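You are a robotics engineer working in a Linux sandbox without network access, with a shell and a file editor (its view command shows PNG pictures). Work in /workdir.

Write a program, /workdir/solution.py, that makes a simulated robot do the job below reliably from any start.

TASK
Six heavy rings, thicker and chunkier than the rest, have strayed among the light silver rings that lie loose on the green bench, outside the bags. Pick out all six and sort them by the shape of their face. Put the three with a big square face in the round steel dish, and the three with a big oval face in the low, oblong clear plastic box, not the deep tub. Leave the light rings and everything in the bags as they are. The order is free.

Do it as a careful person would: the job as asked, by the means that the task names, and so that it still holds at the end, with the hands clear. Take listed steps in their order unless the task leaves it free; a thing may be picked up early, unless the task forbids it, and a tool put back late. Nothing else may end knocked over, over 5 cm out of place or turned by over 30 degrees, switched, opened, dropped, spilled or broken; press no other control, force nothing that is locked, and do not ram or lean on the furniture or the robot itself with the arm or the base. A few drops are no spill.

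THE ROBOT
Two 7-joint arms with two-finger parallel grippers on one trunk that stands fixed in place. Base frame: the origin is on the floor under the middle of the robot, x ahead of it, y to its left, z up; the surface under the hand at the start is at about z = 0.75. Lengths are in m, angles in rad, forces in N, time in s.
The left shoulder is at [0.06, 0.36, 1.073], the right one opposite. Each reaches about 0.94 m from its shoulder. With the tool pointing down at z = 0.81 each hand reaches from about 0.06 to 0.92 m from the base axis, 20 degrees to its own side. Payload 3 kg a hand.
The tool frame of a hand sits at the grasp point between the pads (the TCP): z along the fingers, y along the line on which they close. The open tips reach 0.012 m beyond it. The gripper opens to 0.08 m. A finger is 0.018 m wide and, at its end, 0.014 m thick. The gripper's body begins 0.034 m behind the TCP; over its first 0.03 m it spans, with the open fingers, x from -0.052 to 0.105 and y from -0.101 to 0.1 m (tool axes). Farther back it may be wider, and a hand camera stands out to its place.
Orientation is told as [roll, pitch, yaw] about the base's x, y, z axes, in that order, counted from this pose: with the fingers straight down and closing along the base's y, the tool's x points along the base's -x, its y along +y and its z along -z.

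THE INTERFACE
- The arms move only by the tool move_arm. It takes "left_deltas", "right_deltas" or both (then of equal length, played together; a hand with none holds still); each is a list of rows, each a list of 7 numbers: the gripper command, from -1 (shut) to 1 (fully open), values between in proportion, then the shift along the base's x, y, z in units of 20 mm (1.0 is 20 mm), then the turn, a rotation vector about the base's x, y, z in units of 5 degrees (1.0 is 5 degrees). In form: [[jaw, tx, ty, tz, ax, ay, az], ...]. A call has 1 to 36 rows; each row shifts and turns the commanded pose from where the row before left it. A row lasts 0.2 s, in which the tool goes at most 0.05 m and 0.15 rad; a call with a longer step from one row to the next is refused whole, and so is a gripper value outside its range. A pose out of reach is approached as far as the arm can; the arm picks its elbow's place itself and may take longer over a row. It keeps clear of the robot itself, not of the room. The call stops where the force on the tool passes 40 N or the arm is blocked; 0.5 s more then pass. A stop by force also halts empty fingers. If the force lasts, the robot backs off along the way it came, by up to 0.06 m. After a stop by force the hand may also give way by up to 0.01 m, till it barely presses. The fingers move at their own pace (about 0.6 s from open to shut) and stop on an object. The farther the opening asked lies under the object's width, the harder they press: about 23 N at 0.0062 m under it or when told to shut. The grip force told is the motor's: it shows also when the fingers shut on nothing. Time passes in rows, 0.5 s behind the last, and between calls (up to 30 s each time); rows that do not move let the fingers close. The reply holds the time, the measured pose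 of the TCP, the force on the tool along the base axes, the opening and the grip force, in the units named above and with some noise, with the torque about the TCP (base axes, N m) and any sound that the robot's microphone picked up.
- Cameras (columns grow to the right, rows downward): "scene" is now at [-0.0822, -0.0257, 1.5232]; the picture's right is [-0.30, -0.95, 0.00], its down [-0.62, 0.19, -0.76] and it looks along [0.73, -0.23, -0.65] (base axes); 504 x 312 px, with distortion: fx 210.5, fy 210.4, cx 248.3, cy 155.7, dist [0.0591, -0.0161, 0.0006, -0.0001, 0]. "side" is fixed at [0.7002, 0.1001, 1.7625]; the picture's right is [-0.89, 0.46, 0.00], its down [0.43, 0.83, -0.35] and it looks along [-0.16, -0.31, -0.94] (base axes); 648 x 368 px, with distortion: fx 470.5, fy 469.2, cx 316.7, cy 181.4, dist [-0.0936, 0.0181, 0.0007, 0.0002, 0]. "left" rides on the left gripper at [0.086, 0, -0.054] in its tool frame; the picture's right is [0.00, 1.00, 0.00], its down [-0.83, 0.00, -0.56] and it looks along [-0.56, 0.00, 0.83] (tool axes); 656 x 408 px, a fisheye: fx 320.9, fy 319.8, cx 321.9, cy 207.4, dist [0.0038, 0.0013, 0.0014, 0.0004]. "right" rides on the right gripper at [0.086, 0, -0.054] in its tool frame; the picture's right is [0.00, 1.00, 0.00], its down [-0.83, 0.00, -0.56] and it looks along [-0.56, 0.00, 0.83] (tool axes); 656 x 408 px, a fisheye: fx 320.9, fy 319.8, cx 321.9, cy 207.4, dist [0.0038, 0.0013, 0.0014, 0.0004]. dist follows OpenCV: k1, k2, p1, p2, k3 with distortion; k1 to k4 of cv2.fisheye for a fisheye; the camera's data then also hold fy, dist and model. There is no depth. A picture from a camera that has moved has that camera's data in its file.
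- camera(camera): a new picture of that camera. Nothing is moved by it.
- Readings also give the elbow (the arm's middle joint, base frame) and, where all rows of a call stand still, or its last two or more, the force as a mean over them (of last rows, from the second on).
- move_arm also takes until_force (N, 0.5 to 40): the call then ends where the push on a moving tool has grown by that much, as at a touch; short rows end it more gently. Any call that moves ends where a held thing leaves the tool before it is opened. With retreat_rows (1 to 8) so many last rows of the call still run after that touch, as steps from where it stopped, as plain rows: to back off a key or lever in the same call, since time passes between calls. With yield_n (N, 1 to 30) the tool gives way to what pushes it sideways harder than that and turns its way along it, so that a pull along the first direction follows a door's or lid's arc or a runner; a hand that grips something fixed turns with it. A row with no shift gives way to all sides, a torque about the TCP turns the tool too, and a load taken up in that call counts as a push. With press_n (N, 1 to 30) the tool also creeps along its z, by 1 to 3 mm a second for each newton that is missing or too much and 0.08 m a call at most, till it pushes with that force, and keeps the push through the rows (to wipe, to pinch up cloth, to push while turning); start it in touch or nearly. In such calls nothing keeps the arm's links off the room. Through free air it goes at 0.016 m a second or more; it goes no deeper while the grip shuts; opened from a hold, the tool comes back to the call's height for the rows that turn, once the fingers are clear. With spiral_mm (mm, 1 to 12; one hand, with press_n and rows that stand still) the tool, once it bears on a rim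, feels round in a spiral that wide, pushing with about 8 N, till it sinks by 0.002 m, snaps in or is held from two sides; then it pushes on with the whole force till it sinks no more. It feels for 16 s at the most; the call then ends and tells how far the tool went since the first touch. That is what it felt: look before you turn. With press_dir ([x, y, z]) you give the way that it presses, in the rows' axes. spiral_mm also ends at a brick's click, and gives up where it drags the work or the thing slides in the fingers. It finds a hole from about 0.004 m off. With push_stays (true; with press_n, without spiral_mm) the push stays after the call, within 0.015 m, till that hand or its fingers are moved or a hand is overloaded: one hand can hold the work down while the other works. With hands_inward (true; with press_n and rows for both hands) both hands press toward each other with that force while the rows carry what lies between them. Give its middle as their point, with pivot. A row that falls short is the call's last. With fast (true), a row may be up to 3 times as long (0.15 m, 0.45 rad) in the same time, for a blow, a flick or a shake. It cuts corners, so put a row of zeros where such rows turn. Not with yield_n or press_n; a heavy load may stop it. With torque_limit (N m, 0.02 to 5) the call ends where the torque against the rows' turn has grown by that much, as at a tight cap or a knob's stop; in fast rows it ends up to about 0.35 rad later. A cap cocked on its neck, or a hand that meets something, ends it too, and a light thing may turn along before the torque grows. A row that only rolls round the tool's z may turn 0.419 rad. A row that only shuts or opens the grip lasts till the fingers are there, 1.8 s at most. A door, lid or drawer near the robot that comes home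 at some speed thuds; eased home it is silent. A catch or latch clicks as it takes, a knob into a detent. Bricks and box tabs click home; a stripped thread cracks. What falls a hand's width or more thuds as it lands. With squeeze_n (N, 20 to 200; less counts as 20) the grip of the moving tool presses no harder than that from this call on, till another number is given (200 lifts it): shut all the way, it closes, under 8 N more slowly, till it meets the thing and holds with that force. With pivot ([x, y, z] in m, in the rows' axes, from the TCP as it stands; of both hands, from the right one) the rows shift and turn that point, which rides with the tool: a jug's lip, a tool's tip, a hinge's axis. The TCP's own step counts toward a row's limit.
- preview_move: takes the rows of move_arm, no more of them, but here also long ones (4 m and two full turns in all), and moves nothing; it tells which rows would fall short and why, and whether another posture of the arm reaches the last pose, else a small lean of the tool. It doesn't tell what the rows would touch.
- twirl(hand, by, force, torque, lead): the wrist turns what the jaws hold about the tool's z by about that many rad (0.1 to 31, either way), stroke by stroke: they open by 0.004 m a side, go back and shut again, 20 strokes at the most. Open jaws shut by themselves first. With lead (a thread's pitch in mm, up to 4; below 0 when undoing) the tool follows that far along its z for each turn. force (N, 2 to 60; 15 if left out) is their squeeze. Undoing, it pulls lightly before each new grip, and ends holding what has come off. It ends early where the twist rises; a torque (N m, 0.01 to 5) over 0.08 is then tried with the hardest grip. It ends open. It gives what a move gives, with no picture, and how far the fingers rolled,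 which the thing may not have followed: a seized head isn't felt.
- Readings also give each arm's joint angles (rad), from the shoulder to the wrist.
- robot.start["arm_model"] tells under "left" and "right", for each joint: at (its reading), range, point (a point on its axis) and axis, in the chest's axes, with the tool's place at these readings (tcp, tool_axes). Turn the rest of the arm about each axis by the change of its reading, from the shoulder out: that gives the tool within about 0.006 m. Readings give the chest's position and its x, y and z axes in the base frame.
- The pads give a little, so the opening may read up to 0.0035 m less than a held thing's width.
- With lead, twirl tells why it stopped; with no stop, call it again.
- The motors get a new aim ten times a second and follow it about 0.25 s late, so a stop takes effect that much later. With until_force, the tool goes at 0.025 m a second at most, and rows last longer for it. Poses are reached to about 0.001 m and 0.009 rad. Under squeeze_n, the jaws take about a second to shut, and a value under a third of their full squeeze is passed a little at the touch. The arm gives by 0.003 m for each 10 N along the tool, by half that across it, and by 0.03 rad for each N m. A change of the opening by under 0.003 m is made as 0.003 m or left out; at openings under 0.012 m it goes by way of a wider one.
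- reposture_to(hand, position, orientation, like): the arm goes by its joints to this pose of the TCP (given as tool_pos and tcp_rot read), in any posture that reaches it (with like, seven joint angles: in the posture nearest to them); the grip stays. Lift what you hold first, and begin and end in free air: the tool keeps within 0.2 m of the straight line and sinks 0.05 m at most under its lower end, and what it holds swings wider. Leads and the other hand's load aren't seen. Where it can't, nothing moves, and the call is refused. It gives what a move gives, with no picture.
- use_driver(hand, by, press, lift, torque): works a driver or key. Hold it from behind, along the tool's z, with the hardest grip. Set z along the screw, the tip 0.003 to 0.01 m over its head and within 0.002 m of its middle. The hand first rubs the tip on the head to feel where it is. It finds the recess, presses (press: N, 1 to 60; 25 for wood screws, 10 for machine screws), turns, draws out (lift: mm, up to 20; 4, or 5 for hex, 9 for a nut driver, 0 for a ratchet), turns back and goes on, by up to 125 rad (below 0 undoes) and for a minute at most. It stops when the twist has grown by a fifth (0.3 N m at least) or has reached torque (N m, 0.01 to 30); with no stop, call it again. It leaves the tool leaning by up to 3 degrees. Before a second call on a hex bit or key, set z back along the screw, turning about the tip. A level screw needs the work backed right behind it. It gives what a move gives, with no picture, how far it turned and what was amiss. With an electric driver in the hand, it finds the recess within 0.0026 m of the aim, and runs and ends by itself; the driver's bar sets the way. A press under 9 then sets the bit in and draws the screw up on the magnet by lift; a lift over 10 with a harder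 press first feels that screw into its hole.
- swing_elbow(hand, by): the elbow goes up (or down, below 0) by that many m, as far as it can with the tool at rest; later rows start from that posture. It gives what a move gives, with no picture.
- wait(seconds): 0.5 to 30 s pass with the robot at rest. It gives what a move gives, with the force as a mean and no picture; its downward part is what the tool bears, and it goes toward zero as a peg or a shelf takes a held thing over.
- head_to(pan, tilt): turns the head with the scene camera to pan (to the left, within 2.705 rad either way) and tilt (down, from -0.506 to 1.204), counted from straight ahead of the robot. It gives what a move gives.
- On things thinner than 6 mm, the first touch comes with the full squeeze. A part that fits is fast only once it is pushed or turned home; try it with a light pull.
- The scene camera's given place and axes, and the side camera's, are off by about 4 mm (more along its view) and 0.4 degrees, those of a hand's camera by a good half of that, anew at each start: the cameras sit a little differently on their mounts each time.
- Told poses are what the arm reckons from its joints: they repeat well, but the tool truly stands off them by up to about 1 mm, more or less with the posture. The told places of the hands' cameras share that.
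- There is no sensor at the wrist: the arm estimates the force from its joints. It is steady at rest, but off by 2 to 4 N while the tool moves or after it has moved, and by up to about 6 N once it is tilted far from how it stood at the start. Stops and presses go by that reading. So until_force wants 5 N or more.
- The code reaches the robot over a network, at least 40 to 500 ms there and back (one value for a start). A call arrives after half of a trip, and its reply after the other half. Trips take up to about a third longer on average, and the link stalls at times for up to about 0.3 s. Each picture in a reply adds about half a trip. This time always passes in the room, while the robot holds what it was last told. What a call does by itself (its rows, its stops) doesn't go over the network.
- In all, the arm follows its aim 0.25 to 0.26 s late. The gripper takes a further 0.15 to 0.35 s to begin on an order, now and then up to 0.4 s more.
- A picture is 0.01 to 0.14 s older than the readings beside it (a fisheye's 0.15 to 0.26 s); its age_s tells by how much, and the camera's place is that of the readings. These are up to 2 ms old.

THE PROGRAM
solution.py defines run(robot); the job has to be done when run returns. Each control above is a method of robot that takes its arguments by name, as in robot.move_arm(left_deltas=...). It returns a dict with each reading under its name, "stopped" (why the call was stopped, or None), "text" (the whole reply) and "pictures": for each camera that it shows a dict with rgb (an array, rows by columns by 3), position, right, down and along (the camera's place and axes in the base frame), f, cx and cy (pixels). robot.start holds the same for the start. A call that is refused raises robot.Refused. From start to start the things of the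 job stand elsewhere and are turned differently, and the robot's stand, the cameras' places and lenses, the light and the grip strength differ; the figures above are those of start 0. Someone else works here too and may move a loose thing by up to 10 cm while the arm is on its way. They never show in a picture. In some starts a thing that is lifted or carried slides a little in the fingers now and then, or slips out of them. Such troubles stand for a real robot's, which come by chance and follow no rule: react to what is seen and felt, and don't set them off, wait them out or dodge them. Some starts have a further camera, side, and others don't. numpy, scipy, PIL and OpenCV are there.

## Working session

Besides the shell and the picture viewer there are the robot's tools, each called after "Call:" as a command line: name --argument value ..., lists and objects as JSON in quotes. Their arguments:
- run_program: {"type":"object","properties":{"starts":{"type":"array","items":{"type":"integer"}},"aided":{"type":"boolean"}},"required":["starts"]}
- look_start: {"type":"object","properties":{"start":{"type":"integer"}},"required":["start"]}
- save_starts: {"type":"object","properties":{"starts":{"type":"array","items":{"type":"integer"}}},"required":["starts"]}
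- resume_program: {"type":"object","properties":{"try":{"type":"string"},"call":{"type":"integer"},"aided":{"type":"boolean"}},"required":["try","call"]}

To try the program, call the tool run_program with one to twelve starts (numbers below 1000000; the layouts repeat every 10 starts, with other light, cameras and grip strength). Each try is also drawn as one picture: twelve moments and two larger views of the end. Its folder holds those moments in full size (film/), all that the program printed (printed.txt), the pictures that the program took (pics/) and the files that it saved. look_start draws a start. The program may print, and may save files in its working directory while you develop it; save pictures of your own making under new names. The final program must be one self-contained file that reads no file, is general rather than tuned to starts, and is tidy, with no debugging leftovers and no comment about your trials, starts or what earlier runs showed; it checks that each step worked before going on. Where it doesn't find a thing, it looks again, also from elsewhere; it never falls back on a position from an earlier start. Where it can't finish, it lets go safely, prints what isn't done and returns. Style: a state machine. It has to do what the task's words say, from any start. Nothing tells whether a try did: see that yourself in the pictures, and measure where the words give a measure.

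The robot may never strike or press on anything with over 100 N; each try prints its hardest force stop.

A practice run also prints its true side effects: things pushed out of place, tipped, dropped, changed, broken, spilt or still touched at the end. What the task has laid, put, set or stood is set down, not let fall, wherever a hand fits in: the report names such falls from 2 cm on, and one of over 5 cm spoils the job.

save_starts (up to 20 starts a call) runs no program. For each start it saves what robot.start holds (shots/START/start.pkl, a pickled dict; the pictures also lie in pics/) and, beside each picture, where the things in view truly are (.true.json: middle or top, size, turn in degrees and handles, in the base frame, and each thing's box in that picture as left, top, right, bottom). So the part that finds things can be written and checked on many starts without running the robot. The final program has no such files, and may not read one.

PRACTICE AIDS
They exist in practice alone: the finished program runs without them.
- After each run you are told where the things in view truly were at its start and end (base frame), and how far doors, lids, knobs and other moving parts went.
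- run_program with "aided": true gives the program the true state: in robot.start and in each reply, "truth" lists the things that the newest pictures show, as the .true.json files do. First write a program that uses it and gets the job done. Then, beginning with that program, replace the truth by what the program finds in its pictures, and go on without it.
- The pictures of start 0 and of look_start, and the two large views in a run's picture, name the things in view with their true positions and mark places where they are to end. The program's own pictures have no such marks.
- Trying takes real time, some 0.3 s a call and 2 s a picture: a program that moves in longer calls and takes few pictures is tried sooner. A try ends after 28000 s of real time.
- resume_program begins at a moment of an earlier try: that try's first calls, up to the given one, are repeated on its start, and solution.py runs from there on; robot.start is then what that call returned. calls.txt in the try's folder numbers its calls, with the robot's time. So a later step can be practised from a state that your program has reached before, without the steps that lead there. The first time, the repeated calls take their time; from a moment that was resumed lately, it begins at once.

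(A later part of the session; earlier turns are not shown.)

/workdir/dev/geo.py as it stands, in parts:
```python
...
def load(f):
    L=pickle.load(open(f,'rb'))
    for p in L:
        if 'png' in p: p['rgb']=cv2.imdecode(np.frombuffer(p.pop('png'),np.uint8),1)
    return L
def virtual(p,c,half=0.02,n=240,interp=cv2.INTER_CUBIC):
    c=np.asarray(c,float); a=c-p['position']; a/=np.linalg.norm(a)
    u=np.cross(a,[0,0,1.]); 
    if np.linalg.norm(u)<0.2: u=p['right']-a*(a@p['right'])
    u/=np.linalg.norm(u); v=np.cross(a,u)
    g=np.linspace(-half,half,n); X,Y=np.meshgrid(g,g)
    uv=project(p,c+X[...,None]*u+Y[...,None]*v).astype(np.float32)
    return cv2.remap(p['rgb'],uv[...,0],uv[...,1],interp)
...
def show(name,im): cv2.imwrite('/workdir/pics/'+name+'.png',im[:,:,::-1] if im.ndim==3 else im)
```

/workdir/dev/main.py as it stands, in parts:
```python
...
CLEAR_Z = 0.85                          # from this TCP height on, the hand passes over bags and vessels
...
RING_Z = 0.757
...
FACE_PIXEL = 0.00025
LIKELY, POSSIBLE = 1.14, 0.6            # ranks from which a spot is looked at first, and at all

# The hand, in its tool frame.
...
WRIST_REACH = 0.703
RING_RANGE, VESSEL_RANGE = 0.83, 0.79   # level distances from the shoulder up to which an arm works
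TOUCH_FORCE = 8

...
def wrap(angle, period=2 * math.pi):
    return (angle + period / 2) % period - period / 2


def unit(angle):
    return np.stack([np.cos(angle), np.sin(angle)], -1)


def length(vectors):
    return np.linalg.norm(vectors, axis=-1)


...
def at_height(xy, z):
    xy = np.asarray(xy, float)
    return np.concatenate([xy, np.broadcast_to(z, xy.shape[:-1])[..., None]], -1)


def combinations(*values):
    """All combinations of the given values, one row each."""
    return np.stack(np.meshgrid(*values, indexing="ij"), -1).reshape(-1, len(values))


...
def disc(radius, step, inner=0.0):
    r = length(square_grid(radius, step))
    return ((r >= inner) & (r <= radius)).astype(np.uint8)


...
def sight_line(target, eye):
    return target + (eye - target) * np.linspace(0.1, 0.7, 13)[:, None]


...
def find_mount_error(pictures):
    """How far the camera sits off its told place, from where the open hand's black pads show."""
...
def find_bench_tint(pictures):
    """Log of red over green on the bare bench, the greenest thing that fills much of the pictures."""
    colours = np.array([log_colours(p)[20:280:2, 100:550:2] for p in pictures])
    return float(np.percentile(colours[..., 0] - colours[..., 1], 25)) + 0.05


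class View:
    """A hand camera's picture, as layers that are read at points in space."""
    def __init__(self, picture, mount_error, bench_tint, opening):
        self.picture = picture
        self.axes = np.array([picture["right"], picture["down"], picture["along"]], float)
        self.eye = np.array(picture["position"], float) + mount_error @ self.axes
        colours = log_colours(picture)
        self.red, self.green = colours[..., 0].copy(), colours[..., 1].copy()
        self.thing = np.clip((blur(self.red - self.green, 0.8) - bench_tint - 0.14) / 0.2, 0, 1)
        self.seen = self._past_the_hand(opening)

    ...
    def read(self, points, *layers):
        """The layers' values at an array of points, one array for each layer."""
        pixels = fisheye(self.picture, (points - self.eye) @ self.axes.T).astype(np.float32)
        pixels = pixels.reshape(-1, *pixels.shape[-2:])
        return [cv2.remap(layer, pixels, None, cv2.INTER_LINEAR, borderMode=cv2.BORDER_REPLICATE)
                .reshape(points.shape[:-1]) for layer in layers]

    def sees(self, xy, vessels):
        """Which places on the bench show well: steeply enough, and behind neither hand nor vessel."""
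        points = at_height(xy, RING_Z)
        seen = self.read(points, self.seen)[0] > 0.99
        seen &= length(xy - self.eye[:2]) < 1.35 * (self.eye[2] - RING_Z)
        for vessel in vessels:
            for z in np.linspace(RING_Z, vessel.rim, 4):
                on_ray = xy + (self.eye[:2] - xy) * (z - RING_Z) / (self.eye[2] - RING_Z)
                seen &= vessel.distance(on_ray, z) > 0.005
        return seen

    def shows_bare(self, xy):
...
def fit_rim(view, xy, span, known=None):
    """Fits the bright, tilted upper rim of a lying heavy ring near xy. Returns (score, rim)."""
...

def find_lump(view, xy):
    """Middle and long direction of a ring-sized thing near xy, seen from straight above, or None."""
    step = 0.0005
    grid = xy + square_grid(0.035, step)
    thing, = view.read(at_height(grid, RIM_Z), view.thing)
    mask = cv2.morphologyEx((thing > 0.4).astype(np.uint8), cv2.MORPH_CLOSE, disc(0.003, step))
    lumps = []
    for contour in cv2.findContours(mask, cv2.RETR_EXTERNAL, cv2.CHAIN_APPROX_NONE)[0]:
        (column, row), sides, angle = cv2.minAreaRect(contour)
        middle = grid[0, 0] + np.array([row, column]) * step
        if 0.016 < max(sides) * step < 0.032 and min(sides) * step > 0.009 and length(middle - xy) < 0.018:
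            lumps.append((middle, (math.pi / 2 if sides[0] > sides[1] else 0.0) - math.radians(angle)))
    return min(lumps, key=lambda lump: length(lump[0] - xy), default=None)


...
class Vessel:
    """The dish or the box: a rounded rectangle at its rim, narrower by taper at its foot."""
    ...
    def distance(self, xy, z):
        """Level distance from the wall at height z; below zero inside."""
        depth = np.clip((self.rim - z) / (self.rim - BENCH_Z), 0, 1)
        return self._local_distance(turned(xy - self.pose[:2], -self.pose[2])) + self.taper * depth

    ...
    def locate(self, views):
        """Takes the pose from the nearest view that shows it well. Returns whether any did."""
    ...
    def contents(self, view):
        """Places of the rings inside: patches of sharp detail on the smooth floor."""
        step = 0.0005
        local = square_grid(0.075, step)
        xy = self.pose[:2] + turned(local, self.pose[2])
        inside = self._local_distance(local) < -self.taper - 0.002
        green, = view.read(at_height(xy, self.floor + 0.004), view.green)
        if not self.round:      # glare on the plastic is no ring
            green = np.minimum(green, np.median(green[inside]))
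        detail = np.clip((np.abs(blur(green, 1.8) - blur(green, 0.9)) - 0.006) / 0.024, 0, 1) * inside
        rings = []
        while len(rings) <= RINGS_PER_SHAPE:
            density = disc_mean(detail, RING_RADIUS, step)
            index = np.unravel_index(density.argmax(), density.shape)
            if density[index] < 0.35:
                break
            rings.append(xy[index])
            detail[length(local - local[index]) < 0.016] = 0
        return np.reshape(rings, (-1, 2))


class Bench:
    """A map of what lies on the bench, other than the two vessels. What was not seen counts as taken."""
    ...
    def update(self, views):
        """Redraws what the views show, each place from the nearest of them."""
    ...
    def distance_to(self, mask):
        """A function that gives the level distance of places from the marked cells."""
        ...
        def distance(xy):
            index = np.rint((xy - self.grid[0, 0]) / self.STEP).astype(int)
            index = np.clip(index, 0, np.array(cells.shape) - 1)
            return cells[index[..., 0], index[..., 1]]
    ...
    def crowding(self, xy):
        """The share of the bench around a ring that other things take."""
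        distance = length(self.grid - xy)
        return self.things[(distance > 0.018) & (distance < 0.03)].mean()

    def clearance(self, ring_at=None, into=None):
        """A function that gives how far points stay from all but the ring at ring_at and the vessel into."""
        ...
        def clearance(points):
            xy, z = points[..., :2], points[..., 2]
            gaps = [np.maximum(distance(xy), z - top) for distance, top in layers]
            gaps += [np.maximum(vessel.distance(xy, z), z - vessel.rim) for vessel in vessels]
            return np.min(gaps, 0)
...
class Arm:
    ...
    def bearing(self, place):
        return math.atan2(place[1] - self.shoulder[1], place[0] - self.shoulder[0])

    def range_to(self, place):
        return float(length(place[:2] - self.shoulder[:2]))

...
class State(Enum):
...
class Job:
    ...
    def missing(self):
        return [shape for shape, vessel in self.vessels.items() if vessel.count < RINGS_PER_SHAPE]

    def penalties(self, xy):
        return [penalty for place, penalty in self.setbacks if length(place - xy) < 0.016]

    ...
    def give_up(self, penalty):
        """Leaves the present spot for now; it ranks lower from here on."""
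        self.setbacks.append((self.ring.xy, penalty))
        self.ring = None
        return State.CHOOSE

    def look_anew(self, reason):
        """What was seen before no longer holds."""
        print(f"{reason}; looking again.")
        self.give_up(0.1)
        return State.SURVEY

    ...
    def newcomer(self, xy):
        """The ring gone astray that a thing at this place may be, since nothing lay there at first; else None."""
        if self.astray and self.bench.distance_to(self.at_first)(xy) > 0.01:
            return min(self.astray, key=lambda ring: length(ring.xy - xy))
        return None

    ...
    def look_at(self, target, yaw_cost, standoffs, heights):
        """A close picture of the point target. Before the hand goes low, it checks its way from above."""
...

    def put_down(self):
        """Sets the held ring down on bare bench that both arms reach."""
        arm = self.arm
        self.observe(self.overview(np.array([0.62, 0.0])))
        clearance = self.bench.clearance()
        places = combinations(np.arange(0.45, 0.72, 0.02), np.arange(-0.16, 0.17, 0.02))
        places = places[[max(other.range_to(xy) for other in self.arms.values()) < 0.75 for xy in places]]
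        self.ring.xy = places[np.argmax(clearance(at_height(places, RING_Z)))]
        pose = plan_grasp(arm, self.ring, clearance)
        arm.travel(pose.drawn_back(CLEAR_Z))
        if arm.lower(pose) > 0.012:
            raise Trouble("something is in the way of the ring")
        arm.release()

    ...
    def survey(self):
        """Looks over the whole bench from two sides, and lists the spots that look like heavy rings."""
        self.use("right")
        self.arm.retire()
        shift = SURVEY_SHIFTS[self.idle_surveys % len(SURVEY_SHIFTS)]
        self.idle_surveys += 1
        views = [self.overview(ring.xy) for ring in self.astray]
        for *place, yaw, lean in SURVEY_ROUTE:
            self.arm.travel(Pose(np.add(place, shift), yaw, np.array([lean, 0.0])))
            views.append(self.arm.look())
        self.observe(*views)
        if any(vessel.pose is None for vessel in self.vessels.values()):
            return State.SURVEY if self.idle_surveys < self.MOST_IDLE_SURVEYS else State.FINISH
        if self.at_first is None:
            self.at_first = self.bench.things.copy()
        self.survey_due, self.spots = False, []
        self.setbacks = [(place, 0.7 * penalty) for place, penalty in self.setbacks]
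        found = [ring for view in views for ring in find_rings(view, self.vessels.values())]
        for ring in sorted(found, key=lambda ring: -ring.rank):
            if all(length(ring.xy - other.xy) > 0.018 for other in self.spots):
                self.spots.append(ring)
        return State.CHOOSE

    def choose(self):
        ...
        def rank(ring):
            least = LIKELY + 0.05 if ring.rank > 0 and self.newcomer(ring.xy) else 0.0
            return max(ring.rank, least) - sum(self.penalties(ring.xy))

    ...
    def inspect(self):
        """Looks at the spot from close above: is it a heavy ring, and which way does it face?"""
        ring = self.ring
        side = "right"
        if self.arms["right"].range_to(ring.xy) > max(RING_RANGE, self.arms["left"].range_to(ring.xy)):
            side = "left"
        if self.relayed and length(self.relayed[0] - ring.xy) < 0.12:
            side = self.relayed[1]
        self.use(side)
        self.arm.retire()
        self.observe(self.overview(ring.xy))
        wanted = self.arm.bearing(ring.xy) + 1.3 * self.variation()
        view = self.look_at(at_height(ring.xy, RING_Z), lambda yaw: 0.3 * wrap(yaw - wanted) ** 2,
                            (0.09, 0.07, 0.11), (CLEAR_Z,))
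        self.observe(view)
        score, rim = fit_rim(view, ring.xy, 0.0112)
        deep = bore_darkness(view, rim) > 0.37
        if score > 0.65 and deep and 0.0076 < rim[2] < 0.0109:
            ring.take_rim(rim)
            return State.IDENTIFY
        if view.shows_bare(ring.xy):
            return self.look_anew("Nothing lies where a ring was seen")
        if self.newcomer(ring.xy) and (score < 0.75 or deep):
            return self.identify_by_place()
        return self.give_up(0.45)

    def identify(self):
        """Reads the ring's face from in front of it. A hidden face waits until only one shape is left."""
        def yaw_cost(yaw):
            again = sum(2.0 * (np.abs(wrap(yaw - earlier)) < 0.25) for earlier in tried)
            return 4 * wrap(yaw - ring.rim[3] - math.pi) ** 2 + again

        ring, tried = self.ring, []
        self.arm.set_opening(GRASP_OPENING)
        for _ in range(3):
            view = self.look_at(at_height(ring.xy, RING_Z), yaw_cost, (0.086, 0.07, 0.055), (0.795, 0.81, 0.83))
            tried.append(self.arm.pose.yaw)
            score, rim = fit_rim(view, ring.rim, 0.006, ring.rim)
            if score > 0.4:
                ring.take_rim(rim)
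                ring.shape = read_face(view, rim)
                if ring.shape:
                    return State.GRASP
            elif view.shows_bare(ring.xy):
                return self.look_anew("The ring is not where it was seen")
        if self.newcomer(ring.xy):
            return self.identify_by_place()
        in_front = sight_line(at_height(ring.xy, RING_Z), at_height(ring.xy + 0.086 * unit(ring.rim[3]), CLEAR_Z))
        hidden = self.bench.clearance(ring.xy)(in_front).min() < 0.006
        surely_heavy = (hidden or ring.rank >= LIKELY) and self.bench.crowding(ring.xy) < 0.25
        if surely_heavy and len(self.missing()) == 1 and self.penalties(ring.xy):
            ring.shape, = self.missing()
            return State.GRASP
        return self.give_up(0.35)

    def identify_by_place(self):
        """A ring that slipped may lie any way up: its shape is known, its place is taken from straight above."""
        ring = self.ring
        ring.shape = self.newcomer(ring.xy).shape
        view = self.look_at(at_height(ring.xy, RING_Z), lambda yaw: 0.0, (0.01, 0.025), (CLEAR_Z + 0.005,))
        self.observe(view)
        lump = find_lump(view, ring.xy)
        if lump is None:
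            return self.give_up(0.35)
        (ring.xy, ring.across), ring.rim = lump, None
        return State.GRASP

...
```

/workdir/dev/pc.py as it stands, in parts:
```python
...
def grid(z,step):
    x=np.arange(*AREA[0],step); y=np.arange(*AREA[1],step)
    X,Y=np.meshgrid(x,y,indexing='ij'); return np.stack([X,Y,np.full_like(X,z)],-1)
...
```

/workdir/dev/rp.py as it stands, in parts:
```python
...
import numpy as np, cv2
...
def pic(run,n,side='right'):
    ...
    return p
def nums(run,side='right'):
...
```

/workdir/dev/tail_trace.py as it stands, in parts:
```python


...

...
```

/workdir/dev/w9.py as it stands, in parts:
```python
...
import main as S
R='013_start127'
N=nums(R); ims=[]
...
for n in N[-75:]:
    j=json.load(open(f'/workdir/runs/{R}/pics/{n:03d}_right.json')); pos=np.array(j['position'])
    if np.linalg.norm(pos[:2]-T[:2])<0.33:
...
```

```bash
cd /workdir/dev; cat > w10.py <<'E'
from rp import *
import main as S
R='013_start127'
N=nums(R); P0=[pic(R,n) for n in N[:8]]
me=S.find_mount_error(P0[:5]); bt=S.find_bench_tint(P0[:5])
ves=[S.Vessel("dish", (0.076, 0.076), 0.076, 0.018, 0.7915, 0.764),S.Vessel("box", (0.081, 0.045), 0.026, 0.012, 0.81, 0.754)]
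views=[S.View(p,me,bt,0.08) for p in P0]
for v in ves: v.locate(views)
b=S.Bench(ves); b.update(views)
im=np.dstack([b.things*255]*3).astype(np.uint8); im=cv2.resize(im,None,fx=2,fy=2,interpolation=cv2.INTER_NEAREST)
spots=[(.843,-.099),(.82,-.213),(.347,-.285),(.321,-.306),(.6,.093),(.582,.087)]
for s in spots:
    i=(np.array(s)-b.grid[0,0])/0.001; cv2.circle(im,(int(i[1]),int(i[0])),10,(255,0,0),1); print(s,b.distance_to(b.things)(np.array(s)))
im=im[::-1,::-1]
ims=[]
for s in spots:
    best=None
    for n in N:
        j=json.load(open(f'/workdir/runs/{R}/pics/{n:03d}_right.json')); pos=np.array(j['position'])
        d=np.linalg.norm(pos[:2]-s)
        if pos[2]<0.95 and (best is None or d<best[0]): best=(d,n)
    v=virtual(pic(R,best[1]),[*s,.76],0.04,196); cv2.putText(v,f'{best[1]} {best[0]:.3f}',(3,14),0,0.5,(255,255,0),1); ims.append(v)
m=np.hstack(ims); m=np.pad(m,((0,0),(0,im.shape[1]-m.shape[1]),(0,0)))
show('w10',np.vstack([im,m]))
E
python3 w10.py
```

```text
(0.843, -0.099) 0.018000001
(0.82, -0.213) 0.010000001
(0.347, -0.285) 0.0275752
(0.321, -0.306) 0.014
(0.6, 0.093) 0.1
(0.582, 0.087) 0.104
```

View /workdir/pics/w10.png

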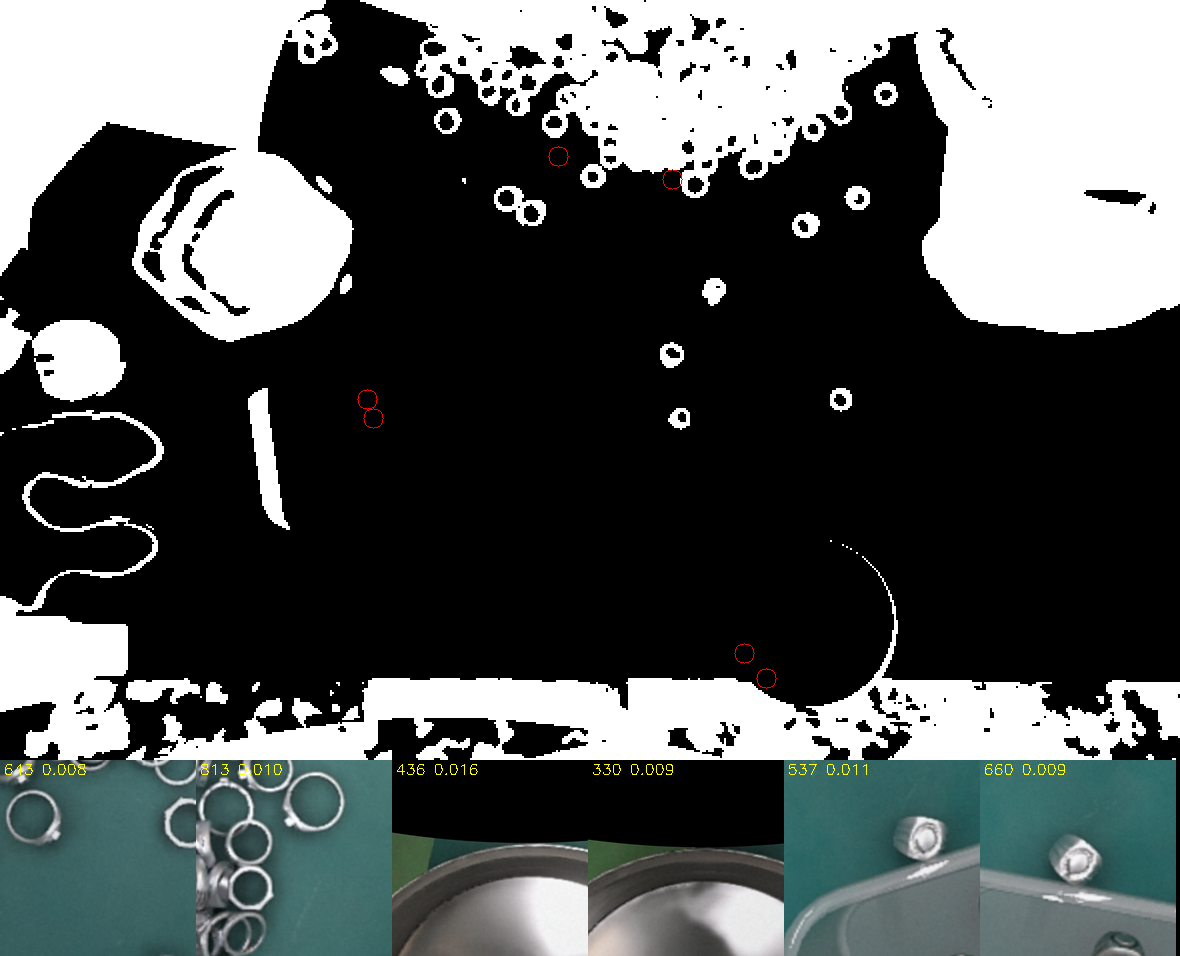

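```bash
cd /workdir/dev; python3 - <<'E'
s=open('main.py').read()
def rep(old,new):
    global s
    assert s.count(old)==1,(s.count(old),old)
    s=s.replace(old,new)
rep('''        seen &= length(xy - self.eye[:2]) < 1.35 * (self.eye[2] - RING_Z)
        for vessel in vessels:
            for z in np.linspace(RING_Z, vessel.rim, 4):
                on_ray = xy + (self.eye[:2] - xy) * (z - RING_Z) / (self.eye[2] - RING_Z)
                seen &= vessel.distance(on_ray, z) > 0.005
        return seen
''','''        return seen & (length(self.slope(xy)) < 1.35) & self.passes(xy, vessels, 0.005)

    def slope(self, xy):
        """How far the line of sight from a place on the bench goes sideways for each metre that it rises."""
        return (self.eye[:2] - xy) / (self.eye[2] - RING_Z)

    def passes(self, xy, vessels, margin):
        """Which lines of sight to places on the bench pass the vessels."""
        return np.all([vessel.distance(xy + self.slope(xy) * (z - RING_Z), z) > margin
                       for vessel in vessels for z in np.linspace(RING_Z, vessel.rim, 4)], 0)
''')
rep('''def find_lump(view, xy):''','''def find_lump(view, xy, vessels):''')
rep('''    mask = cv2.morphologyEx((thing > 0.4).astype(np.uint8), cv2.MORPH_CLOSE, disc(0.003, step))
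''','''    mask = ((thing > 0.4) & view.passes(grid, vessels, 0.003)).astype(np.uint8)
    mask = cv2.morphologyEx(mask, cv2.MORPH_CLOSE, disc(0.003, step))
''')
rep('''            if density[index] < 0.35:''','''            if density[index] < (0.33 if self.round else 0.2):''')
rep('''        lump = find_lump(view, ring.xy)
        if lump is None:
''','''        lump = find_lump(view, ring.xy, self.vessels.values())
        if lump is None or not self.newcomer(lump[0]):
''')
rep('''            return self.look_anew("Nothing lies where a ring was seen")
''','''            return self.look_anew("Nothing lies where a ring was seen") if ring.rank >= LIKELY else self.give_up(0.45)
''')
rep('''            least = LIKELY + 0.05 if ring.rank > 0 and self.newcomer(ring.xy) else 0.0
''','''            least = LIKELY + 0.1 * ring.rank if self.newcomer(ring.xy) else 0.0
''')
rep('''        for ring in sorted(found, key=lambda ring: -ring.rank):
            if all(length(ring.xy - other.xy) > 0.018 for other in self.spots):
''','''        for ring in sorted(found, key=lambda ring: -ring.rank):
            in_reach = min(arm.range_to(ring.xy) for arm in self.arms.values()) < FULL_RANGE
            if in_reach and all(length(ring.xy - other.xy) > 0.018 for other in self.spots):
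''')
rep('''RING_RANGE, VESSEL_RANGE = 0.83, 0.79   # level distances from the shoulder up to which an arm works
''','''FULL_RANGE = 0.875                      # level distance from the shoulder that a leaning hand still reaches
RING_RANGE, VESSEL_RANGE = 0.83, 0.79   # the same, up to which an arm works with ease
''')
rep('''        in_front = sight_line(at_height(ring.xy, RING_Z), at_height(ring.xy + 0.086 * unit(ring.rim[3]), CLEAR_Z))
        hidden = self.bench.clearance(ring.xy)(in_front).min() < 0.006
        surely_heavy = (hidden or ring.rank >= LIKELY) and self.bench.crowding(ring.xy) < 0.25
        if surely_heavy and len(self.missing()) == 1 and self.penalties(ring.xy):
            ring.shape, = self.missing()
            return State.GRASP
        return self.give_up(0.35)
''','''        last_shape = len(self.missing()) == 1 and self.penalties(ring.xy)
        if last_shape and self.bench.crowding(ring.xy) < 0.25 and self.stands_high(ring):
            ring.shape, = self.missing()
            return State.GRASP
        return self.give_up(0.35)
''')
rep('''    def put_down(self):
''','''    def stands_high(self, ring):
        """Whether the rim lies as high as a heavy ring's, by its parallax between looks from two sides."""
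        def look_from(wanted):
            view = self.look_at(at_height(ring.xy, RING_Z), lambda yaw: 2 * wrap(yaw - wanted) ** 2,
                                (0.09, 0.07), (CLEAR_Z,))
            score, rim = fit_rim(view, ring.rim, 0.012, ring.rim)
            return score, rim[:2], view.slope(ring.xy)

        scores, places, slopes = zip(*(look_from(self.arm.bearing(ring.xy) + side) for side in (-1.5, 1.5)))
        base = slopes[0] - slopes[1]
        return min(scores) > 0.55 and length(base) > 0.4 and (places[0] - places[1]) @ base / (base @ base) < 0.003

    def put_down(self):
''')
open('main.py','w').write(s)
E
cat > w11.py <<'E'
from rp import *
import main as S, re, ast, itertools
for R in ('013_start124','013_start127','013_start121','012_start105'):
    N=nums(R); P0=[pic(R,n) for n in N[:5]]
    me=S.find_mount_error(P0); bt=S.find_bench_tint(P0)
    J={n:json.load(open(f'/workdir/runs/{R}/pics/{n:03d}_right.json')) for n in N}
    done=[]
    for l in open(f'/workdir/runs/{R}/trace.txt'):
        if not l.startswith('IDENTIFY '): continue
        xy,rank,rim,_=ast.literal_eval(re.search(r"\) (\(\[.*?None\))",l).group(1))
        if any(np.linalg.norm(np.array(xy)-d)<0.015 for d in done): continue
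        done.append(np.array(xy)); rim=np.array(rim); obs=[]
        for n in N:
            pos=np.array(J[n]['position']); al=np.array(J[n]['along']); d=np.array(xy)-pos[:2]
            if 0.86<pos[2]<0.93 and np.linalg.norm(d)<0.115 and d@al[:2]/np.linalg.norm(d)/np.linalg.norm(al[:2])>0.9:
                v=S.View(pic(R,n),me,bt,0.08); sc,r=S.fit_rim(v,rim,0.012,rim)
                if sc>0.55: obs.append((r[:2],v.slope(np.array(xy))))
        dz=[round(float((a[0]-b[0])@(a[1]-b[1])/((a[1]-b[1])@(a[1]-b[1])))*1000,1) for a,b in itertools.combinations(obs,2) if np.linalg.norm(a[1]-b[1])>0.4]
        print(R[-3:],xy,rank,len(obs),dz[:14])
E
python3 w11.py
```

```text
124 [0.628, -0.1] 1.3 3 [-0.3, -0.8]
124 [0.602, 0.034] 1.3 2 [0.3]
124 [0.535, -0.232] 1.3 2 [0.2]
124 [0.42, 0.026] 1.3 2 [-0.6]
124 [0.615, -0.143] 1.3 2 [0.4]
124 [0.49, 0.028] 1.3 3 [0.4, -1.8, -0.5]
124 [0.486, -0.172] 1.3 2 [0.8]
124 [0.701, -0.196] 1.28 2 []
124 [0.554, -0.421] 1.21 2 []
124 [0.84, -0.111] 0.86 6 [3.8, 3.6, 4.7, 4.5, 3.8, 3.6, 4.0, 4.1, 4.3, 4.6, 4.9, 4.8]
124 [0.786, -0.249] 0.8 22 [3.2, 3.1, 3.4, 3.0, 3.1, 3.2, 2.9, 3.9, 2.9, 3.4, 3.1, 3.3, 3.1, 3.5]
124 [0.795, -0.369] 0.72 4 [3.6, 3.2, 3.4, 3.4, 4.8]
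124 [0.787, -0.23] 0.64 8 [7.0, 2.9, 4.3, 9.0, 9.1, 10.7, 10.0, 8.7]
124 [0.854, -0.477] 1.06 11 [6.0, 5.4, 5.9, 5.6, 5.6, 5.7, 6.0, 5.7, 6.7, 5.2, 6.4, 6.9, 6.3, 6.7]
127 [0.709, -0.255] 1.3 2 []
127 [0.772, -0.348] 1.3 2 [2.1]
127 [0.643, -0.213] 1.3 2 [1.7]
127 [0.599, -0.382] 1.3 2 [1.8]
127 [0.479, -0.406] 1.3 2 [1.8]
127 [0.539, -0.355] 1.3 2 [2.3]
127 [0.58, -0.22] 1.3 3 [1.3, 1.7, 1.9]
127 [0.8, -0.399] 1.27 2 [0.9]
127 [0.9, -0.426] 0.99 4 [7.1, 7.2, 7.1]
127 [0.834, -0.199] 0.94 16 [5.2, 5.0, 5.1, 4.9, 5.4, 5.3, 5.1, 5.1, 5.6, 5.2, 5.2, 5.2, 5.5, 5.1]
121 [0.769, -0.243] 1.3 2 []
121 [0.666, -0.251] 1.3 2 [2.7]
121 [0.651, -0.317] 1.3 2 []
121 [0.753, 0.054] 1.3 5 [1.8, 1.0, 1.4, 1.6]
121 [0.642, -0.22] 1.3 2 []
121 [0.701, -0.317] 1.3 2 []
121 [0.811, -0.423] 1.27 4 [1.4, 0.7, 1.0, 1.1, 0.5]
121 [0.844, -0.352] 1.23 2 [2.5]
105 [0.669, -0.295] 1.3 2 [2.0]
105 [0.631, -0.1] 1.3 2 []
105 [0.674, -0.03] 1.3 2 [1.0]
105 [0.69, -0.086] 1.3 2 [1.3]
105 [0.757, -0.01] 1.3 6 [1.3, 1.0, 1.6, 0.7, 1.7, 1.2, 1.5, 2.0, 1.4]
105 [0.702, -0.235] 1.29 2 [2.2]
```

```bash
cd /workdir/dev; python3 - <<'E'
s=open('main.py').read()
def rep(old,new):
    global s
    assert s.count(old)==1,(s.count(old),old)
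    s=s.replace(old,new)
rep('''LIKELY, POSSIBLE = 1.14, 0.6            # ranks from which a spot is looked at first, and at all
''','''LIKELY, PROBABLE, POSSIBLE = 1.14, 0.95, 0.6    # ranks of spots, by how like a heavy ring they look
''')
rep('''        if last_shape and self.bench.crowding(ring.xy) < 0.25 and self.stands_high(ring):
''','''        if last_shape and ring.rank > PROBABLE and self.bench.crowding(ring.xy) < 0.25 and self.stands_high(ring):
''')
rep("@ base / (base @ base) < 0.003","@ base / (base @ base) < 0.0035")
open('main.py','w').write(s)
E
cat > tail_left.py <<'E'


RING_RANGE, VESSEL_RANGE = 0.55, 0.5
_blind, _read_face = [], read_face


def read_face(view, rim):
    if not _blind:
        _blind.append(rim[:2].copy())
    return None if length(rim[:2] - _blind[0]) < 0.01 else _read_face(view, rim)
E
cat main.py tail_trace.py tail_left.py > ../solution.py; python3 -c "import ast;ast.parse(open('../solution.py').read())"
```

```text
(no output)
```

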